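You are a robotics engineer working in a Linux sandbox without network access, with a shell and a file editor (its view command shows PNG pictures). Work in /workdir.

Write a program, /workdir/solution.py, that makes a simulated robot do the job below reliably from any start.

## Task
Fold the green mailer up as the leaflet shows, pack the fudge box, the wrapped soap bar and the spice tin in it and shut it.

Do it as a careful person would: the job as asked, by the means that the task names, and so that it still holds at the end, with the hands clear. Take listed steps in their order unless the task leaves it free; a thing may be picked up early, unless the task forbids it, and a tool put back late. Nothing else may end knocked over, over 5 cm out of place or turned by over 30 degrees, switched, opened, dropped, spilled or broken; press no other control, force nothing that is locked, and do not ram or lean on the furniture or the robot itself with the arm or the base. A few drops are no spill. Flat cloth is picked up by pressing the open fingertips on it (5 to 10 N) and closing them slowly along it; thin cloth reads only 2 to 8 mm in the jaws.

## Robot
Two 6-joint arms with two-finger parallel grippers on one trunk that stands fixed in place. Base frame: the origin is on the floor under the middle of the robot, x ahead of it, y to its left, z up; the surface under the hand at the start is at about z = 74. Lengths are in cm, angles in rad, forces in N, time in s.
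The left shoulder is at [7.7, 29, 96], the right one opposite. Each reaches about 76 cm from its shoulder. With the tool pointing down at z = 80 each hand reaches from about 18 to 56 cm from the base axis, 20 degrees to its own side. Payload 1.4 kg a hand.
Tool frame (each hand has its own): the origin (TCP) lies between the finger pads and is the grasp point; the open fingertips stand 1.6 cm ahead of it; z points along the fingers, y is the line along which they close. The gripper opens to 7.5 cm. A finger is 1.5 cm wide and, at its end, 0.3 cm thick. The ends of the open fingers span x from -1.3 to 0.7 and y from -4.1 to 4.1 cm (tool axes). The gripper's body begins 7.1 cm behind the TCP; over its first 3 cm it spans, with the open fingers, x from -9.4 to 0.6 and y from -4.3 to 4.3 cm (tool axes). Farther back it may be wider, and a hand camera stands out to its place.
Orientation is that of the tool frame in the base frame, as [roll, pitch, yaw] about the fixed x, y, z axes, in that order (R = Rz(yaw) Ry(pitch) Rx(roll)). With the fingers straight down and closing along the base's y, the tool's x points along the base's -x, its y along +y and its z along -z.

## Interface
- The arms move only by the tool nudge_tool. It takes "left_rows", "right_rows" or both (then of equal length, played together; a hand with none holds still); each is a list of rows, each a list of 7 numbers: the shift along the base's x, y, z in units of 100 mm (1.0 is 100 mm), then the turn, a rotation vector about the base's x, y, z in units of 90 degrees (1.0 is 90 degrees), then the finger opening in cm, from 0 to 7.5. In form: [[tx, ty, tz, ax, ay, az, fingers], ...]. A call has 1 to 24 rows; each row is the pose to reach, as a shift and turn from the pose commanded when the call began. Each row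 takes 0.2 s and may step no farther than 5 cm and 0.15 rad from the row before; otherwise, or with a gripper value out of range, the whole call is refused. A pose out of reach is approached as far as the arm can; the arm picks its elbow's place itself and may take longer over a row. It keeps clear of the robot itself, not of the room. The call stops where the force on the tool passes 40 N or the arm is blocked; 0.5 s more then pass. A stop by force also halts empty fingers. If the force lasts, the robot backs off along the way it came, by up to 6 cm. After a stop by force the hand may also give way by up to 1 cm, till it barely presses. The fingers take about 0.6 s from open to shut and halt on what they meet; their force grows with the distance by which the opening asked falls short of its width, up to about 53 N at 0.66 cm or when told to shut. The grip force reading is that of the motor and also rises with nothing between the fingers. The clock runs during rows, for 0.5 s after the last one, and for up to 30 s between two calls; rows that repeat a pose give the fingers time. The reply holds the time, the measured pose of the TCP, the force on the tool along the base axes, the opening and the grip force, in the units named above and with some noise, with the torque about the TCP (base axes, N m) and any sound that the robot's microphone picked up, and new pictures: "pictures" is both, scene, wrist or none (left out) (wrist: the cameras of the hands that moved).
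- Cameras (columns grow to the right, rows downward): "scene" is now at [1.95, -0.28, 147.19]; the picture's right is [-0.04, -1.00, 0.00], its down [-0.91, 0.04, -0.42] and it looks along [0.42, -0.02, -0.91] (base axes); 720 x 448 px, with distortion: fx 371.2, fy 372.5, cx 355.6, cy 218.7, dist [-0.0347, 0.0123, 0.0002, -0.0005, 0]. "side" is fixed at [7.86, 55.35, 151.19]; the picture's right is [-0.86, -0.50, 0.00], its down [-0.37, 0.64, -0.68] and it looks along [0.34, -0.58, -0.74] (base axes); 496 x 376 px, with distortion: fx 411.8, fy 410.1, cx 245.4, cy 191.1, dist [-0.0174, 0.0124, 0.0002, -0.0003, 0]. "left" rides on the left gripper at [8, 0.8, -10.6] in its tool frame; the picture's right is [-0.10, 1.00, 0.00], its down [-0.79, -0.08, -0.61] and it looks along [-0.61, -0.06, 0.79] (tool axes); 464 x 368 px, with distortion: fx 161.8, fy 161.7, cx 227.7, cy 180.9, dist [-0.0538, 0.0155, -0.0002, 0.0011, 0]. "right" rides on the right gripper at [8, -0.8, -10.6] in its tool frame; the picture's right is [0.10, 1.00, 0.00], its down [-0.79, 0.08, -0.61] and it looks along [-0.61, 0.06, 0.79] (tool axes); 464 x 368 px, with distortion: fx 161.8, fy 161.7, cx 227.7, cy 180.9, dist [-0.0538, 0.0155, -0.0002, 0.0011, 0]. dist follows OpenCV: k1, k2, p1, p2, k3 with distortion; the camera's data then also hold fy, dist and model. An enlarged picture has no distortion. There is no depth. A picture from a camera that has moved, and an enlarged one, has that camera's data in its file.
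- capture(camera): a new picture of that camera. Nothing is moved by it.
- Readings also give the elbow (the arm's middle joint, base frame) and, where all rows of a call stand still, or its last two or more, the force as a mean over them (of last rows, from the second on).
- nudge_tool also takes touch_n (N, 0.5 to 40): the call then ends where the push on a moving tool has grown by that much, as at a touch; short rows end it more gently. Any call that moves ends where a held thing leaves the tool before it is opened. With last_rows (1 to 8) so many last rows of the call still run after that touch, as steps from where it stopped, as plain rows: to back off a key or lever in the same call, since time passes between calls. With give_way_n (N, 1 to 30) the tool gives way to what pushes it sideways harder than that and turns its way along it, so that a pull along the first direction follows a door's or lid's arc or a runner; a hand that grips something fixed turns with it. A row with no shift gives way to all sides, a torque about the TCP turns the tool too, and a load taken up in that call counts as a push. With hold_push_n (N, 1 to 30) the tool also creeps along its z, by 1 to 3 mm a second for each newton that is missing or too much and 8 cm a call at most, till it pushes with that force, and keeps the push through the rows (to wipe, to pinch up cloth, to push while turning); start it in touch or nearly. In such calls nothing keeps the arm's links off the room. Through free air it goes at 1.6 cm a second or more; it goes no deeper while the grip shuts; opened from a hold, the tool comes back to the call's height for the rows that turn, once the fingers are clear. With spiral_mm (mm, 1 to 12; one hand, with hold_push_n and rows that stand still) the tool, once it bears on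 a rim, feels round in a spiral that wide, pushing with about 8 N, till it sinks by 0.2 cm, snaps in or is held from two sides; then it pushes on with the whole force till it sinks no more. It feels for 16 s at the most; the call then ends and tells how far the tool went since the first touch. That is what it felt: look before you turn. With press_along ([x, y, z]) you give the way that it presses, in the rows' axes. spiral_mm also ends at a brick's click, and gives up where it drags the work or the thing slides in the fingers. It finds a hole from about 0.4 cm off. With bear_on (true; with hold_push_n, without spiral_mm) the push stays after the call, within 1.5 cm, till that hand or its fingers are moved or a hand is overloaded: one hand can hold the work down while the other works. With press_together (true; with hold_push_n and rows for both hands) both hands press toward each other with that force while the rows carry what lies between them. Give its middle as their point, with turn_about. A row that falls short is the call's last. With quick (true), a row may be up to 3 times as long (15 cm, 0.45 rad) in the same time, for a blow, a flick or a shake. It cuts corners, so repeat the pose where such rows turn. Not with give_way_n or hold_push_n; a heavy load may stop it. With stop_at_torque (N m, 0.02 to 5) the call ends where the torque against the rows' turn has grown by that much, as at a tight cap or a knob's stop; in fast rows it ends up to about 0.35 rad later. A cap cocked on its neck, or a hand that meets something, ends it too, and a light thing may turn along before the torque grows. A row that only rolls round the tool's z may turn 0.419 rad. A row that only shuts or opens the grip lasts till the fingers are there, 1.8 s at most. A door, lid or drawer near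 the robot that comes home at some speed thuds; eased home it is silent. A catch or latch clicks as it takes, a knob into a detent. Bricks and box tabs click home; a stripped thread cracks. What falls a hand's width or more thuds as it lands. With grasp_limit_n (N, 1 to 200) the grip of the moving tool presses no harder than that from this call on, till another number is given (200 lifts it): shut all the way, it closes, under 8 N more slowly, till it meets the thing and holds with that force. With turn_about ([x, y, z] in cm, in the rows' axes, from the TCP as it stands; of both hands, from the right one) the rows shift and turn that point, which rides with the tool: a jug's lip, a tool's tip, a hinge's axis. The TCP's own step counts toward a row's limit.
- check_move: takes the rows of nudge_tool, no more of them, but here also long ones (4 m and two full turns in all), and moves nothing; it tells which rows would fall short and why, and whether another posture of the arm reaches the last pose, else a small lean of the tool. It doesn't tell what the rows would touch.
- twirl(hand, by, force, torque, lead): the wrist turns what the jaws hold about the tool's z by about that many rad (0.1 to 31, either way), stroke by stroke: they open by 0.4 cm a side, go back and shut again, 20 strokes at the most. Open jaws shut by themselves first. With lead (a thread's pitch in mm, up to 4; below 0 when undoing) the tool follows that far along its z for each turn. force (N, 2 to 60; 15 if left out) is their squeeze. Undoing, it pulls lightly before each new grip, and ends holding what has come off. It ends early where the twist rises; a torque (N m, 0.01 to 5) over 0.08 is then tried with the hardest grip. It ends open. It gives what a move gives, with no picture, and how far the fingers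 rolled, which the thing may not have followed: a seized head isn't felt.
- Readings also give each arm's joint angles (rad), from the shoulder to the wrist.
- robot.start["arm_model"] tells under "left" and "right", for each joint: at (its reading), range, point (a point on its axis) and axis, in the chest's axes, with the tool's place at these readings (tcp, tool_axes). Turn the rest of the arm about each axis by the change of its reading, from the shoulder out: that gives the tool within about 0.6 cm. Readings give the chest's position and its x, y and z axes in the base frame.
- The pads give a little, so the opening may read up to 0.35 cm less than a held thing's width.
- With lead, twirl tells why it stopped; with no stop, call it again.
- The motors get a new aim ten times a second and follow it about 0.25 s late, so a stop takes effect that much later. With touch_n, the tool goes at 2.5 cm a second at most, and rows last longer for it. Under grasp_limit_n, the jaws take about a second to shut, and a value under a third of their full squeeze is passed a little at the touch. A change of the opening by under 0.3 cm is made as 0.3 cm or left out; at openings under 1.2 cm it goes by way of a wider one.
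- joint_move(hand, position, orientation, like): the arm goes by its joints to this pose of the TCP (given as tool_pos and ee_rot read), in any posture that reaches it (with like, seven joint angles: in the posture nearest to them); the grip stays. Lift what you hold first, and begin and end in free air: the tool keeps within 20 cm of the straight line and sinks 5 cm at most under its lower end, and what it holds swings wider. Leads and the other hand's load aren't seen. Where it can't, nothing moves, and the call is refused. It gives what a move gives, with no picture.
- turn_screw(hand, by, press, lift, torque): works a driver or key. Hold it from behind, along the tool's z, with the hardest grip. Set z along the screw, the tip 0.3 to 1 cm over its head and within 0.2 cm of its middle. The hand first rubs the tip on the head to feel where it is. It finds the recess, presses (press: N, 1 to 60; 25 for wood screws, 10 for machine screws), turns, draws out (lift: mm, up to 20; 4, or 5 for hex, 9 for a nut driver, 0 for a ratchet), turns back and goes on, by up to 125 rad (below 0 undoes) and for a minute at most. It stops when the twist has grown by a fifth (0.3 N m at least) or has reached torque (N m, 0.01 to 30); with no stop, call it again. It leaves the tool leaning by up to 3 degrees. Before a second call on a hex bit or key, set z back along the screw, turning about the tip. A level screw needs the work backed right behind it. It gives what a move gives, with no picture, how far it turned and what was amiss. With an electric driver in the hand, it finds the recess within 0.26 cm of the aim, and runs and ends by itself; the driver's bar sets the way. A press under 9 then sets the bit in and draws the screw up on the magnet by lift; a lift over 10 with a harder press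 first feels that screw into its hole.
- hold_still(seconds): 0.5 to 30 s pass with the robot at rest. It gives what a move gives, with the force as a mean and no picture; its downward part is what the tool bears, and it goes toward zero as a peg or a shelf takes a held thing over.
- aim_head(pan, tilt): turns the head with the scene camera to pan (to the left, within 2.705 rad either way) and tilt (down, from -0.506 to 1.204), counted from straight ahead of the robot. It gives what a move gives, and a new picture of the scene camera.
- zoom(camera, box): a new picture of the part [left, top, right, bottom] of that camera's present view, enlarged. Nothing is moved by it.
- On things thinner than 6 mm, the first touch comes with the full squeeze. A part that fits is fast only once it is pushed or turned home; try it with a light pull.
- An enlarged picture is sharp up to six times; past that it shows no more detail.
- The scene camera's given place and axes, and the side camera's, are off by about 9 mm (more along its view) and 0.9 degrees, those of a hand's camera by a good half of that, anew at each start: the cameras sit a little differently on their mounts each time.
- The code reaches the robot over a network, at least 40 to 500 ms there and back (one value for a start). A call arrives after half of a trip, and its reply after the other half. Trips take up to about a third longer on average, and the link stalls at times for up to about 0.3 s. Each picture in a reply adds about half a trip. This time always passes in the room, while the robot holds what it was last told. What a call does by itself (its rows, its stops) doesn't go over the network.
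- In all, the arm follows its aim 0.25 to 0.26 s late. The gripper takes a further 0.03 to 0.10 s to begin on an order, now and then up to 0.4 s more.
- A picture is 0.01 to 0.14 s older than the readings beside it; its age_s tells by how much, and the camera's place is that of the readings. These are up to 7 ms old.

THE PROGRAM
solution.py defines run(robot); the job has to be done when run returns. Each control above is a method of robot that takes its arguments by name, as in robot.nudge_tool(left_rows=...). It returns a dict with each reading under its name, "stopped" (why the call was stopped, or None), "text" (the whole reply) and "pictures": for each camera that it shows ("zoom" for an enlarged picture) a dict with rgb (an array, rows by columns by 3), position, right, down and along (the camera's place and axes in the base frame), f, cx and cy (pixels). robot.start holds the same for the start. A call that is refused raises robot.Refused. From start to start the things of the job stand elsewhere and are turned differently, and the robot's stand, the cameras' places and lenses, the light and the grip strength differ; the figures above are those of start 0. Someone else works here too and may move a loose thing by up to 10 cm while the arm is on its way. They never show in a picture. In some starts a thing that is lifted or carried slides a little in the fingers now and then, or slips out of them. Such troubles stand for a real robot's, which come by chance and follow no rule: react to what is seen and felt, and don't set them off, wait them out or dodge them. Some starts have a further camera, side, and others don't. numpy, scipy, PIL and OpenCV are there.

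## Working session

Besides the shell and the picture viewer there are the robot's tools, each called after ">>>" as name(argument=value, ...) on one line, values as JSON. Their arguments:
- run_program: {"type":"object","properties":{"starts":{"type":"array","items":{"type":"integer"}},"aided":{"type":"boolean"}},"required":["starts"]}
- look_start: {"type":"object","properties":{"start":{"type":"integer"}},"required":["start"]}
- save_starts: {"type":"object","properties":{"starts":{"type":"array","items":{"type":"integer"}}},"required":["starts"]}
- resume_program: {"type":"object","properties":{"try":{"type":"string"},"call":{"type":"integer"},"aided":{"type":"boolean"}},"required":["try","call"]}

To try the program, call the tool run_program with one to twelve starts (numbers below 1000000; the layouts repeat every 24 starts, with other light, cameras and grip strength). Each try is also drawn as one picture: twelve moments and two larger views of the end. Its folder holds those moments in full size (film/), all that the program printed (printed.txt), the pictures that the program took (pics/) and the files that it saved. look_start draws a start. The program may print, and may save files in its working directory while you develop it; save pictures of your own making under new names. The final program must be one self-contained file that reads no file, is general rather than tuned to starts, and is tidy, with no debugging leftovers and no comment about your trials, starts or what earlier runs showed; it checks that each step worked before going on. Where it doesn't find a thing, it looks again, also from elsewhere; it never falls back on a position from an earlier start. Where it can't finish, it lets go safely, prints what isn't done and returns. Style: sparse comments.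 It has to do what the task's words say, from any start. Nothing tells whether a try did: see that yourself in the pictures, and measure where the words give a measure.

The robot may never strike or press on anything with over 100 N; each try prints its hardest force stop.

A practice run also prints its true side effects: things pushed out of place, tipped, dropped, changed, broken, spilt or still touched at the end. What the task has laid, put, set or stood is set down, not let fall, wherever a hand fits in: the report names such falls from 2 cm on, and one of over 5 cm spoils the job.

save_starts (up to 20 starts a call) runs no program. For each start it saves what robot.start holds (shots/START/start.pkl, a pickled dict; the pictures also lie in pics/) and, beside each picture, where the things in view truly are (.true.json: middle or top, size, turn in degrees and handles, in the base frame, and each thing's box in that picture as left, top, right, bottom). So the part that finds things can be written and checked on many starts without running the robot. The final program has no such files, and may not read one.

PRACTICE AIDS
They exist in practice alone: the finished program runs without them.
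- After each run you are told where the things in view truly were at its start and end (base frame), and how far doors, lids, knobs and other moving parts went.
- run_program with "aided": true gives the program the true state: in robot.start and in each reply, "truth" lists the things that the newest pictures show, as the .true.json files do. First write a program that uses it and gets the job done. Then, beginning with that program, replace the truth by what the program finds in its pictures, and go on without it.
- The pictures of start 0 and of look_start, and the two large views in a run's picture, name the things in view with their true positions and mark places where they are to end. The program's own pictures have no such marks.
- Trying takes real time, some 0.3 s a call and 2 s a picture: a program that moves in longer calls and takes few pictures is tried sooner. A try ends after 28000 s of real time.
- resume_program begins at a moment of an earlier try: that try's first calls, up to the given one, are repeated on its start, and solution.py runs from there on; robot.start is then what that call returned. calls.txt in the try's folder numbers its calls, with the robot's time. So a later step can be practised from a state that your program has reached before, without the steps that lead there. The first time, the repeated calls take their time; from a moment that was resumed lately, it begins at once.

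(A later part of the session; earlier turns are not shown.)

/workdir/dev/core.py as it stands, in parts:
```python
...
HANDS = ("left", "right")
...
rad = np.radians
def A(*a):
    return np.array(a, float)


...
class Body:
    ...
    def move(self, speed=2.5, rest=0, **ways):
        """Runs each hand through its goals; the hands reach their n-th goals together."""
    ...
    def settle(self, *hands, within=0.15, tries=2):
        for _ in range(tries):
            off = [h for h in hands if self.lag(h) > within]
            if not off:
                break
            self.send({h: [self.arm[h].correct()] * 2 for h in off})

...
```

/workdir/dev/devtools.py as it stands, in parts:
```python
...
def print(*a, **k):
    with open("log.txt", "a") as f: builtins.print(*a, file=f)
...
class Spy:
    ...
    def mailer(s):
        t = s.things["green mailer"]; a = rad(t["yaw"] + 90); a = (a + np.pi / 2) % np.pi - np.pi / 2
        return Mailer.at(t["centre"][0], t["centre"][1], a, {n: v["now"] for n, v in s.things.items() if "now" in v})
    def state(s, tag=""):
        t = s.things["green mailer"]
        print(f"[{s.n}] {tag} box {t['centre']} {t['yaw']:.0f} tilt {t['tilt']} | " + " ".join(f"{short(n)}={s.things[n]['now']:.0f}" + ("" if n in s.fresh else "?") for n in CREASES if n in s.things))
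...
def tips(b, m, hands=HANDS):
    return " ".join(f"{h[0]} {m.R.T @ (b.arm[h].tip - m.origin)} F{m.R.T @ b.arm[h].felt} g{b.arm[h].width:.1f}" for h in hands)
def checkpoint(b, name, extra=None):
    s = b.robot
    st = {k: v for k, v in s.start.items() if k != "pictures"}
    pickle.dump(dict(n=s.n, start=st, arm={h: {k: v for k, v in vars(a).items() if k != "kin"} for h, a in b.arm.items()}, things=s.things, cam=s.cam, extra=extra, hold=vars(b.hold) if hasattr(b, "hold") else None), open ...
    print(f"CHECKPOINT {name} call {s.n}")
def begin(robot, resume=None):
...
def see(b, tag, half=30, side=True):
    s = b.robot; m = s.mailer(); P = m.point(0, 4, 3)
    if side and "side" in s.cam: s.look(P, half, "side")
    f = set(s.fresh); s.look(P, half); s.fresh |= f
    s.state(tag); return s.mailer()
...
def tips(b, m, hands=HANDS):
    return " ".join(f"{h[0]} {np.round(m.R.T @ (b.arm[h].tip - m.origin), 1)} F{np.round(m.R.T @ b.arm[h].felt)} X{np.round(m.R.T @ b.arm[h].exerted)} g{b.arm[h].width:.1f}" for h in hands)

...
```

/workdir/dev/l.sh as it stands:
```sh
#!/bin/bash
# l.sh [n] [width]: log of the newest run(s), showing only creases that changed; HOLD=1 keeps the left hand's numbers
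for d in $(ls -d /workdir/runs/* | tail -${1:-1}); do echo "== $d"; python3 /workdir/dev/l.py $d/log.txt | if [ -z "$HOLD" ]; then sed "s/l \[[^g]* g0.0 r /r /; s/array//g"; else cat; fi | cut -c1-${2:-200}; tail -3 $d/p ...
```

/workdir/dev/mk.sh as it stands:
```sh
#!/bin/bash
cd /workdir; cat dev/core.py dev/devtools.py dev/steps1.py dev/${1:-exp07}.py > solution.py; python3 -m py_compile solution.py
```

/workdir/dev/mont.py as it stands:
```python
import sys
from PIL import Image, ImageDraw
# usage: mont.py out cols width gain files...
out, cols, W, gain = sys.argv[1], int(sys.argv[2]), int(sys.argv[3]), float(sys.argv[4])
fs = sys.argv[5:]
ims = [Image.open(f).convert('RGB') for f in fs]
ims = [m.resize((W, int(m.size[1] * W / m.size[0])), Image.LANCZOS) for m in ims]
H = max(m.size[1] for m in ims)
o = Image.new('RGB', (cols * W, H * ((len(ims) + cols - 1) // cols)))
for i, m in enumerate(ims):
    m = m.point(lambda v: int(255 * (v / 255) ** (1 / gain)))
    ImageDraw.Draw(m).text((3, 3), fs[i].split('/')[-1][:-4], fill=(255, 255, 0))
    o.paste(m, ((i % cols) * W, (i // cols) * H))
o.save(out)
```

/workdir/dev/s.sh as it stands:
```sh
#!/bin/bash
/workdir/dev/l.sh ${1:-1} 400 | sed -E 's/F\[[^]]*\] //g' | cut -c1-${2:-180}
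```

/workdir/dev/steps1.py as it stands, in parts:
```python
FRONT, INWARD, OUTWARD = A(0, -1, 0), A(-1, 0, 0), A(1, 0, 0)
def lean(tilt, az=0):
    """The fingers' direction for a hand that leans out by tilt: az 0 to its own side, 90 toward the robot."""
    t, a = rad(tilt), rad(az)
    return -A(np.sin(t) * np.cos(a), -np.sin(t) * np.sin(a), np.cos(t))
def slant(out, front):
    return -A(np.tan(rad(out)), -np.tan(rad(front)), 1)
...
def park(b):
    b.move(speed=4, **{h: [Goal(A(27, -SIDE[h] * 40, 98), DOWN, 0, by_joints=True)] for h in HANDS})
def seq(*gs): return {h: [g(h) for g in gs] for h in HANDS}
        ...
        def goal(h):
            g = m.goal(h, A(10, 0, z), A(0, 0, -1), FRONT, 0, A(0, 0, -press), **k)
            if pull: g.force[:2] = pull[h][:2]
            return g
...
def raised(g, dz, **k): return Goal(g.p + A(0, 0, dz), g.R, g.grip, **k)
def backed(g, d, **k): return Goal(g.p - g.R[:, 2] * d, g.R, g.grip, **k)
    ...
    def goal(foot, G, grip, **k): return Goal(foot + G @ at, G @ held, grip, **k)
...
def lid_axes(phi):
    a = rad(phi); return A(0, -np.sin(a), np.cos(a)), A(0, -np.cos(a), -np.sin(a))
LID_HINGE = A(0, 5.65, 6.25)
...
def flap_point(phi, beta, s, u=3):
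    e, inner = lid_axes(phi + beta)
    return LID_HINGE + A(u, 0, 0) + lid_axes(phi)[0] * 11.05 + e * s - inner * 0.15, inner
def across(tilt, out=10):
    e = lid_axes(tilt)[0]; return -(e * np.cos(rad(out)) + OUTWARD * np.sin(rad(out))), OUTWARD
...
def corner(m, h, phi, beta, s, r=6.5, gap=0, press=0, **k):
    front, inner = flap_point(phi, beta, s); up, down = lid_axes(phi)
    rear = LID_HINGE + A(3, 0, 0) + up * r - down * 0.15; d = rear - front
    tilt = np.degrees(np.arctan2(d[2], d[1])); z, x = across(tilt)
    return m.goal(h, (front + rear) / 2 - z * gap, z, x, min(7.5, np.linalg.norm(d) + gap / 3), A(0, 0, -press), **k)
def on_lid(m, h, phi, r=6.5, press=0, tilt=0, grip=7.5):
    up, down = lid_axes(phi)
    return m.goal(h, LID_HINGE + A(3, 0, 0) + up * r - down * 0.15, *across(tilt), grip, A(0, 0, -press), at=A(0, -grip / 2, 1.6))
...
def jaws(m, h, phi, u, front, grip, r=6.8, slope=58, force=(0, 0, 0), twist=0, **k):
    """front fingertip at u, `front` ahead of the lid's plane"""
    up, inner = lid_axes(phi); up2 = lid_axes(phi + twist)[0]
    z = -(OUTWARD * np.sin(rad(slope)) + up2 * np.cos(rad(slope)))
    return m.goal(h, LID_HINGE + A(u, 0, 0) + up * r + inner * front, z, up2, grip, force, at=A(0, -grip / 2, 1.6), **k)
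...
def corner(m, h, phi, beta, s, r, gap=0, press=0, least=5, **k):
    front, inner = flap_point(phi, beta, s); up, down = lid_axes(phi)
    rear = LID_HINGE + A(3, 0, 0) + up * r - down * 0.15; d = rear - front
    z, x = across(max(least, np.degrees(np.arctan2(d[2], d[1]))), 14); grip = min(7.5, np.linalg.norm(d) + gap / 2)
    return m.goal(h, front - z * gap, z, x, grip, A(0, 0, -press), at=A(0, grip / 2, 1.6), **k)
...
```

View /workdir/pics/m.png

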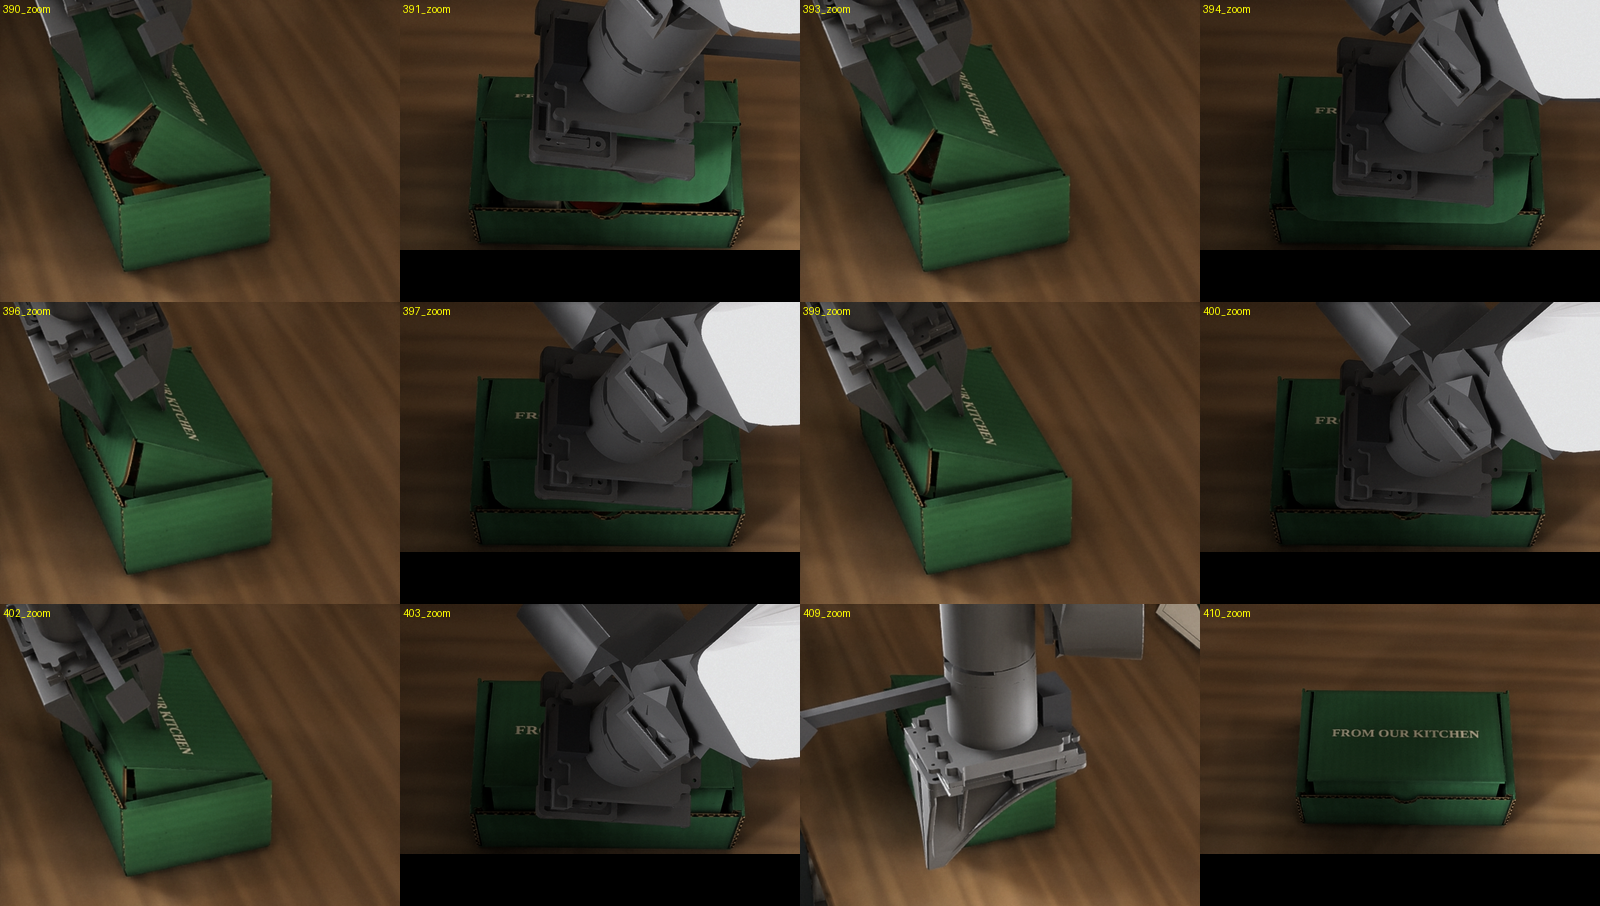

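```bash
cd /workdir
cat >> dev/steps1.py <<'E'
def lower_lid(b, m, g=2.1, off=0):
    p0 = m.fold["lid"]
    def go(speed, *ps, rest=0, **k):
        b.move(speed=speed, rest=rest, **seq(*[lambda h, p=p: jaws(m, h, p[0], p[1], p[2] + off, p[3], **k) for p in ps])); print(tips(b, m)); b.robot.state()
    b.move(speed=3, **seq(lambda h: jaws(m, h, p0, 21, 3, 4.5, r=10, by_joints=True), lambda h: jaws(m, h, p0, 14, 3, 4.5)))
    b.settle(*HANDS)
    go(1, (p0, 11.5, 3, 4.5), (p0, 8.7, 2.9, 4.3))
    go(1, (p0, 7, 2.6, 3.6), (p0, 5.9, g - 0.15, g), rest=1)
    for ps in ((12, 25), (40, 52, 60)):
        b.move(speed=1.5, **seq(*[lambda h, p=p: jaws(m, h, p, 5.9, g - 0.15 + off, g, force=-lid_axes(p)[0] * 1.5 + lid_axes(p)[1] * np.interp(p, [0, 55], [0.3, 1.8])) for p in ps])); print(tips(b, m)); b.robot.state()
    go(1, (50, 5.9, g, g + 0.2), (38, 6.5, 2.6, 3.8), rest=1)
    go(1, (38, 11, 2.4, 3.8))
    b.move(speed=3, **seq(lambda h: jaws(m, h, 35, 20, 2.2, 3.8), lambda h: m.goal(h, A(24, -3, 16), lean(25), FRONT, 7.5, by_joints=True)))
def tuck(b, m, h):
    p0, b0 = m.fold["lid"], m.fold["flap"]; p1 = max(p0, 30)
    b.move(speed=3, **{h: [m.goal(h, A(18, -6, 20), slant(20, 20), OUTWARD, 7.5, by_joints=True), corner(m, h, p0, b0, 3.8, 7.5, 3.5, least=20, by_joints=True), corner(m, h, p0, b0, 3.8, 7.5, 0.5, least=15)]}); print(tips(b, m, [h])); b.robot.state()
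    for p, q, s, r, f in ((p1 + 8, 85, 3.8, 7, 1), (p1 + 12, 105, 3.7, 7, 1.5), (48, 124, 3.7, 7, 2), (60, 125, 3.6, 7, 3), (71, 125, 3.5, 7, 4)):
        b.move(speed=1, rest=1, **{h: [corner(m, h, p, q, s, r, press=f)]}); print(tips(b, m, [h])); b.robot.state()
    see(b, "", 16); checkpoint(b, "tucked")
    for leg in ([(73, 7, 4, 8, 4.6), (76, 7, 5, 3, 7.5)], [(86, 7, 7, 0)], [(93, 7, 12, -3)]):
        b.move(speed=1, rest=2, **{h: [on_lid(m, h, *p) for p in leg]}); print(tips(b, m, [h])); b.robot.state()
    b.move(speed=2, **{h: [on_lid(m, h, 90), raised(on_lid(m, h, 90), 8)]})
E
cat > dev/exp07.py <<'E'

def run(robot):
    b, s, _ = begin(robot, ("071_start7", "flap"))
    m = s.mailer()
    lower_lid(b, m); m = see(b, "lowered", 20); checkpoint(b, "lowered")
    if m.fold["lid"] < 20: return
    tuck(b, m, "right"); park(b); m = see(b, "shut", 20); b.robot.hold_still(seconds=10); see(b, "later", 20); checkpoint(b, "shut")
E
dev/mk.sh
```

```text
(no output)
```

>>> resume_program(try="071_start7", call=299, aided=true)

```text
start 7: the program ran to its end; ended at 731 s after 30 calls; force stops 0; side effects: none; picture: runs/075_start7/film.png
truly, at the start (base frame, cm): green mailer middle [36.7, -3.3, 74.1], turned -53.0 degrees; fudge box middle [35.0, -34.4, 75.0], turned -104.0 degrees; green mailer inside top [37.0, -3.1, 74.3], turned -53.0 degrees; wrapped soap bar middle [49.4, -33.0, 75.0], turned -94.0 degrees; spice tin middle [44.8, 30.7, 75.0], turned -104.0 degrees; green mailer right front ear middle [37.0, -18.1, 74.1], turned to -0.0 degrees (shut 90.0, open 0.0); green mailer front wall middle [29.7, -8.5, 74.1], turned to 0.0 degrees (shut 90.0, open 0.0); green mailer right outer wall middle [44.4, -13.7, 74.1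], turned to -0.0 degrees (shut 90.0, open 0.0); green mailer right wall top middle [46.4, -16.4, 74.1], turned to 0.0 degrees (shut 90.0, open 0.0); green mailer left outer wall middle [28.9, 7.0, 74.1], turned to -0.0 degrees (shut 90.0, open 0.0); green mailer left wall top middle [26.9, 9.7, 74.1], turned to 0.0 degrees (shut 90.0, open 0.0); green mailer right inner wall middle [48.4, -19.1, 74.1], turned to 0.0 degrees (shut 90.0, open 0.0); green mailer left front ear middle [22.6, 1.2, 74.1], turned to -0.0 degrees (shut 90.0, open 0.0); green mailer left inner wall middle [24.9, 12.4, 74.1], turned to 0.0 degrees (shut 90.0, open 0.0); green mailer left back ear middle [36.3, 11.4, 74.1], turned to 0.0 degrees (shut 90.0, open 0.0); green mailer back wall middle [43.6, 1.9, 74.1], turned to -0.0 degrees (shut 90.0, open 0.0)
truly, at the end (base frame, cm): green mailer middle [41.2, -0.2, 74.1], turned -83.0 degrees; fudge box middle [42.4, -5.2, 75.3], turned 8.0 degrees; green mailer inside top [41.6, -0.2, 74.3], turned -83.0 degrees; wrapped soap bar middle [40.6, 5.6, 75.3], turned 8.0 degrees; spice tin middle [39.5, 0.5, 75.3], turned -86.0 degrees; green mailer left lid wing middle [39.8, 8.4, 81.8], turned to 88.1 degrees (shut 90.0, open 0.0); green mailer left wall top middle [40.0, 9.2, 80.3], turned to 77.4 degrees (shut 90.0, open 0.0); green mailer right lid wing middle [42.1, -9.0, 81.8], turned to 88.1 degrees (shut 90.0, open 0.0); green mailer right wall top middle [42.5, -9.7, 80.3], turned to 80.1 degrees (shut 90.0, open 0.0); green mailer left outer wall middle [40.0, 9.5, 77.2], turned to 89.7 degrees (shut 90.0, open 0.0); green mailer left inner wall middle [40.1, 8.8, 77.4], turned to 101.7 degrees (shut 90.0, open 0.0); green mailer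 right outer wall middle [42.5, -10.0, 77.2], turned to 89.6 degrees (shut 90.0, open 0.0); green mailer right inner wall middle [42.4, -9.3, 77.4], turned to 99.2 degrees (shut 90.0, open 0.0); green mailer tuck flap middle [35.5, -1.0, 86.0], turned to 54.2 degrees (shut 90.0, open 0.0)
truly, parts that move: green mailer right front ear turns from 90 (shut) to 0 (open) degrees: -0 at the start, -0 to 89.5 on the way, 89.5 at the end; green mailer front wall turns from 90 (shut) to 0 (open) degrees: 0 at the start, 0 to 91.3 on the way, 91 at the end; green mailer right outer wall turns from 90 (shut) to 0 (open) degrees: -0 at the start, -0 to 89.6 on the way, 89.6 at the end; green mailer right wall top turns from 90 (shut) to 0 (open) degrees: 0 at the start, 0 to 80.9 on the way, 80.1 at the end; green mailer left outer wall turns from 90 (shut) to 0 (open) degrees: -0 at the start, -0 to 89.7 on the way, 89.7 at the end; green mailer left wall top turns from 90 (shut) to 0 (open) degrees: 0 at the start, 0 to 78.2 on the way, 77.4 at the end; green mailer right inner wall turns from 90 (shut) to 0 (open) degrees: 0 at the start, 0 to 99.2 on the way, 99.2 at the end; green mailer left front ear turns from 90 (shut) to 0 (open) degrees: -0 at the start, -0 to 89.5 on the way, 89.5 at the end
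```

```bash
cd /workdir; dev/s.sh 1 220; d=$(ls -d runs/*|tail -1); python3 dev/mont.py pics/m.png 4 400 0.8 $(ls $d/pics/*.png | tail -8)
```

```text
== /workdir/runs/075_start7
l [-9 4.8 12.4] X[2 1 1] g4.5 r [9.4 5.1 12.9] X[-3 1 -1] g4.4 [303] box [40.5, -0.6, 74.1] -85 tilt 0 | front=89 lid=2 flap=70 LO=90 LT=78 LI=101 LW=83 RO=90 RT=81 RI=98 RFE=90 RW=88
l [-6.5 5 12.4] X[3 0 1] g2.1 r [6.9 5.1 12.9] X[-4 1 -1] g1.9 [304] box [40.5, -0.4, 74.1] -85 tilt 0 | lid=0 LW=141 RW=144
l [-6.4 2.1 11.4] X[2 -0 -1] g2.1 r [6.6 1.9 11.7] X[-5 1 -2] g2.0 [305] box [40.1, -0.4, 74.1] -85 tilt 0 | lid=22
l [-6.5 -0.6 7.9] X[3 1 -1] g2.1 r [6.6 -0.7 8.2] X[-4 2 -2] g2.0 [306] | lid=61 LFE=90
l [-6.4 0.8 11 ] X[-1 -0 1] g3.8 r [6.6 0.8 11 ] X[-0 0 0] g3.8 [307] box [40.0, -0.5, 74.1] -85 tilt 0 | lid=29 LW=126 RW=129
l [-11 0.7 10.9] X[-0 0 1] g3.8 r [11.1 1 11 ] X[-1 0 1] g3.8 [308] box [40.1, -0.4, 74.1] -85 tilt 0 | LW=86 RW=86
[311] lowered | back=91 LBE=90
CHECKPOINT lowered call 311 
r [3.4 -1.1 16.3] X[-0 0 1] g6.5 [312] | 
r [3.2 -2 13 ] X[-0 1 -1] g5.9 [313] box [40.2, -0.4, 74.1] -84 tilt 0 | lid=38 flap=82
r [3.2 -2.2 11.6] X[-0 1 -2] g5.0 [314] box [40.3, -0.4, 74.1] -84 tilt 0 | lid=45 flap=89 LW=88 RW=88
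r [3.4 -2.3 9.9] X[-0 1 -1] g3.8 [315] box [40.8, -0.4, 74.1] -82 tilt 0 | lid=59 flap=99
r [3.5 -2.6 9.3] X[-1 4 -7] g3.8 [316] | 
r [3.2 -2 8.8] X[-2 4 -10] g3.8 [317] box [41.5, -0.1, 74.1] -82 tilt 0 | front=91 flap=105
[319] | 
CHECKPOINT tucked call 319 
r [3.1 -4.3 7.5] X[0 -2 -2] g7.5 [320] box [41.3, -0.2, 74.1] -82 tilt 0 | lid=76 flap=70
r [3.1 -4.5 6.6] X[-0 -1 -5] g7.5 [321] | lid=84 flap=62
r [3.1 -4.5 6.4] X[-0 -1 -13] g7.5 [322] | lid=86 flap=52
[326] shut box [41.2, -0.2, 74.1] -83 tilt 0 | lid=52 flap=54
[329] later | 
CHECKPOINT shut call 329 
```

View /workdir/pics/m.png

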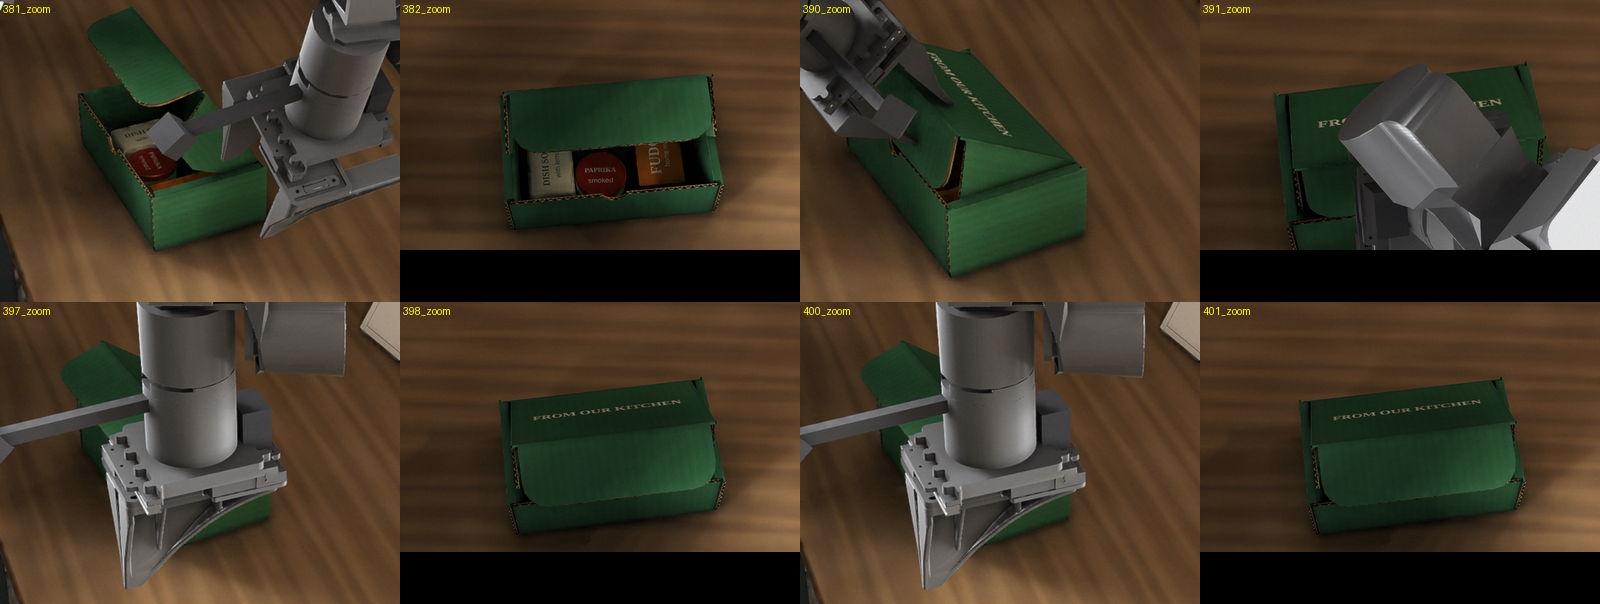

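```bash
cd /workdir
cat >> dev/steps1.py <<'E'
def corner(m, h, phi, beta, s, r, gap=0, press=0, least=0, dv=0, dz=0, **k):
    front = flap_point(phi, beta, s)[0]; up, down = lid_axes(phi)
    d = LID_HINGE + up * r - down * 0.15 - front; tilt = max(least, np.degrees(np.arctan2(d[2], d[1])))
    reach = d @ down / (A(0, np.cos(rad(tilt)), np.sin(rad(tilt))) @ down)
    z, x = across(tilt, 16); grip = min(7.5, reach + gap)
    return m.goal(h, front + A(0, dv, dz), z, x, grip, A(0, 0, -press), at=A(0, grip / 2, 1.6), **k)
def tuck(b, m, h, **off):
    p0, b0 = m.fold["lid"], m.fold["flap"]; p1 = max(p0, 30)
    g = corner(m, h, p0, b0, 4, 5, 4, least=15, **off)
    b.move(speed=3, **{h: [m.goal(h, A(18, -6, 20), slant(20, 20), OUTWARD, 7.5, by_joints=True), backed(g, 3, by_joints=True), g]}); print(tips(b, m, [h])); b.robot.state()
    for p, q, s, r, gap, f, least in ((p1 + 8, 85, 4.1, 5, 1.5, 1, 8), (p1 + 12, 102, 4.2, 5, 0.7, 1.5, 0), (46, 114, 4.2, 5, 0, 1.5, 0), (50, 122, 4.1, 5, 0, 2, 0), (60, 122, 3.9, 5.5, 0, 3, 0), (71, 122, 3.6, 6, 0, 4, 0)):
        b.move(speed=1, rest=1, **{h: [corner(m, h, p, q, s, r, gap, f, least, **off)]}); print(tips(b, m, [h])); b.robot.state()
    see(b, "", 16); checkpoint(b, "tucked")
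    for leg in ([(73, 6.3, 4, 8, 5.3), (76, 6.5, 5, 3, 7.5)], [(86, 7, 7, 0)], [(93, 7, 12, -3)]):
        b.move(speed=1, rest=2, **{h: [on_lid(m, h, *p) for p in leg]}); print(tips(b, m, [h])); b.robot.state()
    b.move(speed=2, **{h: [on_lid(m, h, 90), raised(on_lid(m, h, 90), 8)]})
E
cat > dev/exp07.py <<'E'

def run(robot):
    b, s, _ = begin(robot, ("075_start7", "lowered"))
    m = s.mailer()
    tuck(b, m, "right"); park(b); m = see(b, "shut", 20); b.robot.hold_still(seconds=10); see(b, "later", 20); checkpoint(b, "shut")
E
dev/mk.sh
```

```text
(no output)
```

>>> resume_program(try="075_start7", call=311, aided=true)

```text
start 7: the program ran to its end; ended at 732 s after 19 calls; force stops 0; side effects: none; picture: runs/076_start7/film.png
truly, at the start (base frame, cm): green mailer middle [36.7, -3.3, 74.1], turned -53.0 degrees; fudge box middle [35.0, -34.4, 75.0], turned -104.0 degrees; green mailer inside top [37.0, -3.1, 74.3], turned -53.0 degrees; wrapped soap bar middle [49.4, -33.0, 75.0], turned -94.0 degrees; spice tin middle [44.8, 30.7, 75.0], turned -104.0 degrees; green mailer right front ear middle [37.0, -18.1, 74.1], turned to -0.0 degrees (shut 90.0, open 0.0); green mailer front wall middle [29.7, -8.5, 74.1], turned to 0.0 degrees (shut 90.0, open 0.0); green mailer right outer wall middle [44.4, -13.7, 74.1], turned to -0.0 degrees (shut 90.0, open 0.0); green mailer right wall top middle [46.4, -16.4, 74.1], turned to 0.0 degrees (shut 90.0, open 0.0); green mailer left outer wall middle [28.9, 7.0, 74.1], turned to -0.0 degrees (shut 90.0, open 0.0); green mailer left wall top middle [26.9, 9.7, 74.1], turned to 0.0 degrees (shut 90.0, open 0.0); green mailer right inner wall middle [48.4, -19.1, 74.1], turned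 to 0.0 degrees (shut 90.0, open 0.0); green mailer left front ear middle [22.6, 1.2, 74.1], turned to -0.0 degrees (shut 90.0, open 0.0); green mailer left inner wall middle [24.9, 12.4, 74.1], turned to 0.0 degrees (shut 90.0, open 0.0); green mailer left back ear middle [36.3, 11.4, 74.1], turned to 0.0 degrees (shut 90.0, open 0.0); green mailer back wall middle [43.6, 1.9, 74.1], turned to -0.0 degrees (shut 90.0, open 0.0)
truly, at the end (base frame, cm): green mailer middle [39.8, -0.5, 74.1], turned -85.0 degrees; fudge box middle [40.7, -5.5, 75.3], turned 5.0 degrees; green mailer inside top [40.2, -0.5, 74.3], turned -85.0 degrees; wrapped soap bar middle [39.4, 5.3, 75.3], turned 5.0 degrees; spice tin middle [38.1, 0.3, 75.3], turned -89.0 degrees; green mailer left wall top middle [39.0, 9.0, 80.3], turned to 77.7 degrees (shut 90.0, open 0.0); green mailer right wall top middle [40.6, -10.0, 80.3], turned to 80.5 degrees (shut 90.0, open 0.0); green mailer right front ear middle [37.4, -10.3, 77.1], turned to 89.5 degrees (shut 90.0, open 0.0); green mailer left front ear middle [35.8, 8.7, 77.1], turned to 89.5 degrees (shut 90.0, open 0.0); green mailer left outer wall middle [38.9, 9.3, 77.2], turned to 89.7 degrees (shut 90.0, open 0.0); green mailer right outer wall middle [40.6, -10.3, 77.2], turned to 89.6 degrees (shut 90.0, open 0.0); green mailer left inner wall middle [39.0, 8.6, 77.4], turned to 101.5 degrees (shut 90.0, open 0.0); green mailer left lid wing middle [39.1, 8.2, 77.8], turned to 89.0 degrees (shut 90.0, open 0.0); green mailer right inner wall middle [40.5, -9.6, 77.4], turned to 98.8 degrees (shut 90.0, open 0.0); green mailer right lid wing middle [40.6, -9.2, 77.8], turned to 89.0 degrees (shut 90.0, open 0.0)
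truly, parts that move: green mailer right front ear turns from 90 (shut) to 0 (open) degrees: -0 at the start, -0 to 89.5 on the way, 89.5 at the end; green mailer front wall turns from 90 (shut) to 0 (open) degrees: 0 at the start, 0 to 89.5 on the way, 89.2 at the end; green mailer right outer wall turns from 90 (shut) to 0 (open) degrees: -0 at the start, -0 to 89.6 on the way, 89.6 at the end; green mailer right wall top turns from 90 (shut) to 0 (open) degrees: 0 at the start, 0 to 80.9 on the way, 80.5 at the end; green mailer left outer wall turns from 90 (shut) to 0 (open) degrees: -0 at the start, -0 to 89.7 on the way, 89.7 at the end; green mailer left wall top turns from 90 (shut) to 0 (open) degrees: 0 at the start, 0 to 78.2 on the way, 77.7 at the end; green mailer right inner wall turns from 90 (shut) to 0 (open) degrees: 0 at the start, 0 to 98.8 on the way, 98.8 at the end; green mailer left front ear turns from 90 (shut) to 0 (open) degrees: -0 at the start, -0 to 89.5 on the way, 89.5 at the end
```

```bash
cd /workdir; dev/s.sh 1 220; d=$(ls -d runs/*|tail -1); python3 dev/mont.py pics/m.png 4 400 0.8 $(ls $d/pics/*.png | tail -6 | head -4)
```

```text
== /workdir/runs/076_start7
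r [3.5 -0.5 16.1] X[-1 0 0] g7.3 [312] box [40.1, -0.4, 74.1] -85 tilt 0 | front=90 back=91 lid=30 flap=69 LT=78 LW=86 RO=90 RT=81 RI=98 RFE=90 RW=86
r [3.4 -2.1 13.2] X[-1 1 -1] g6.4 [313] | lid=41 flap=76 LW=88 RW=88
r [3.4 -1.9 10.9] X[-0 1 -1] g6.4 [314] | lid=46 flap=93
r [3.3 -1.8 10.5] X[-1 2 -4] g5.8 [315] box [40.2, -0.4, 74.1] -84 tilt 0 | lid=48 flap=98
r [3.3 -1.5 9.5] X[-1 1 -3] g5.3 [316] box [40.6, -0.3, 74.1] -83 tilt 0 | lid=56 flap=107
r [3.3 -1.8 8.1] X[-0 -0 -2] g5.1 [317] box [40.4, -0.4, 74.1] -83 tilt 0 | lid=63 flap=115
r [3.4 -2.3 6.8] X[-0 -1 -2] g4.7 [318] box [40.3, -0.5, 74.1] -83 tilt 0 | lid=72 flap=117
[320] | LI=101
CHECKPOINT tucked call 320 
r [3.3 -3.9 7.4] X[-0 -1 -3] g7.5 [321] box [39.8, -0.5, 74.1] -85 tilt 0 | flap=102 LFE=90
r [3.3 -4.3 6.4] X[-0 -2 -4] g7.5 [322] | lid=85 flap=95
r [3.3 -4.3 5.9] X[-1 -2 -10] g7.5 [323] | lid=91 flap=88
[327] shut | LO=90
[330] later | 
CHECKPOINT shut call 330 
```

View /workdir/pics/m.png

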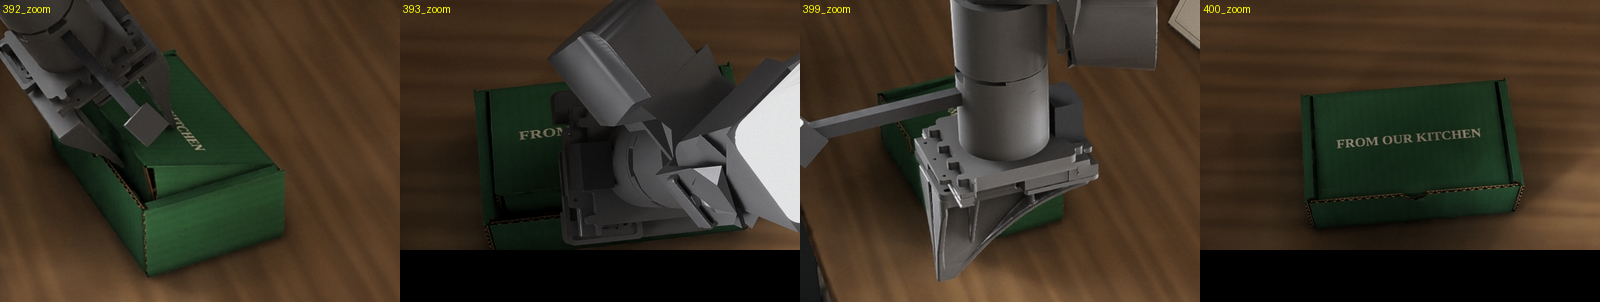

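```bash
cd /workdir
python3 dev/mont.py pics/m.png 4 480 1.0 $(for i in $(seq 0 23); do ls shots/$i/pics/*scene.png; done); cat shots/0/pics/*scene.true.json | python3 -c "
import json,sys
d=json.load(sys.stdin)
for t in (d if isinstance(d,list) else d.get('things',d)): print(t if not isinstance(t,dict) else {k:v for k,v in t.items()})" | cut -c1-330 | head -8; cat dev/rect.py; cat shots/0/pics/000_left.json
```

```text
{'name': 'green mailer', 'centre': [34.6, 8.0, 74.1], 'size': [19.6, 11.3, 0.3], 'yaw': -55.0, 'tilt': 0, 'foot_top_z': [74.0, 74.3], 'box': [260, 177, 367, 268]}
{'name': 'fudge box', 'centre': [31.2, -31.0, 75.0], 'size': [7.5, 4.5, 2.0], 'yaw': -99.0, 'tilt': 0, 'foot_top_z': [74.0, 76.0], 'box': [479, 214, 519, 241]}
{'name': 'green mailer inside', 'top': [34.9, 8.2, 74.3], 'size': [15.2, 8.6], 'yaw': -55.0}
{'name': 'wrapped soap bar', 'centre': [42.9, -33.5, 75.0], 'size': [7.0, 4.5, 2.0], 'yaw': -107.0, 'tilt': 0, 'foot_top_z': [74.0, 76.0], 'box': [483, 166, 518, 192]}
{'name': 'spice tin', 'centre': [35.7, 29.9, 75.0], 'size': [5.0, 5.0, 2.0], 'yaw': -105.0, 'tilt': 0, 'foot_top_z': [74.0, 76.0], 'box': [197, 205, 222, 230]}
{'name': 'green mailer left outer wall', 'centre': [27.2, 18.5, 74.1], 'moves': 'turns', 'axis': [0.82, 0.58, 0.0], 'pivot': [28.9, 16.0, 74.1], 'now': -0.0, 'shut_open': [90.0, 0.0], 'box': [234, 226, 289, 286]}
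{'name': 'green mailer left wall top', 'centre': [25.2, 21.3, 74.1], 'moves': 'turns', 'axis': [0.82, 0.58, 0.0], 'pivot': [25.4, 21.0, 74.1], 'now': 0.0, 'shut_open': [90.0, 0.0], 'box': [233, 244, 263, 286]}
{'name': 'green mailer left back ear', 'centre': [34.7, 22.7, 74.1], 'handles': [[33.2, 24.1, 74.1]], 'moves': 'turns', 'axis': [0.82, 0.58, 0.0], 'pivot': [36.3, 20.8, 74.1], 'now': 0.0, 'shut_open': [90.0, 0.0], 'box': [230, 205, 260, 237]}
import numpy as np, cv2, json
def loadcam(fn):
    c=json.load(open(fn[:-4]+'.json'))
    for k in ('position','right','down','along'): c[k]=np.array(c[k],float)
    c['rgb']=cv2.imread(fn)[:,:,::-1].copy(); return c
def proj(c,P):
    d=P-c['position']; z=d@c['along']; x=d@c['right']/z; y=d@c['down']/z
    if c.get('dist') is not None:
        k1,k2,p1,p2,k3=c['dist']; r=x*x+y*y; s=1+k1*r+k2*r*r+k3*r**3
        x,y=x*s+2*p1*x*y+p2*(r+2*x*x), y*s+p1*(r+2*y*y)+2*p2*x*y
    return np.stack([c['cx']+c['f']*x,c['cy']+c.get('fy',c['f'])*y],-1)
def rect(c,O,eu,ev,ur,vr,s):
    u=np.arange(ur[0],ur[1],1/s); v=np.arange(vr[1],vr[0],-1/s)
    P=np.array(O)+u[None,:,None]*np.array(eu)+v[:,None,None]*np.array(ev)
    m=proj(c,P).astype(np.float32)
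    return cv2.remap(c['rgb'],m[...,0],m[...,1],cv2.INTER_CUBIC)
{"position": [22.84, 14.02, 105.87], "right": [0.1037, 0.9945, -0.0128], "down": [0.789, -0.0745, 0.6099], "along": [0.6055, -0.0734, -0.7924], "f": 161.8, "cx": 227.7, "cy": 180.9, "fy": 161.7, "dist": [-0.0538, 0.0155, -0.0002, 0.0011, 0], "model": "radial", "age_s": 0.05}
```

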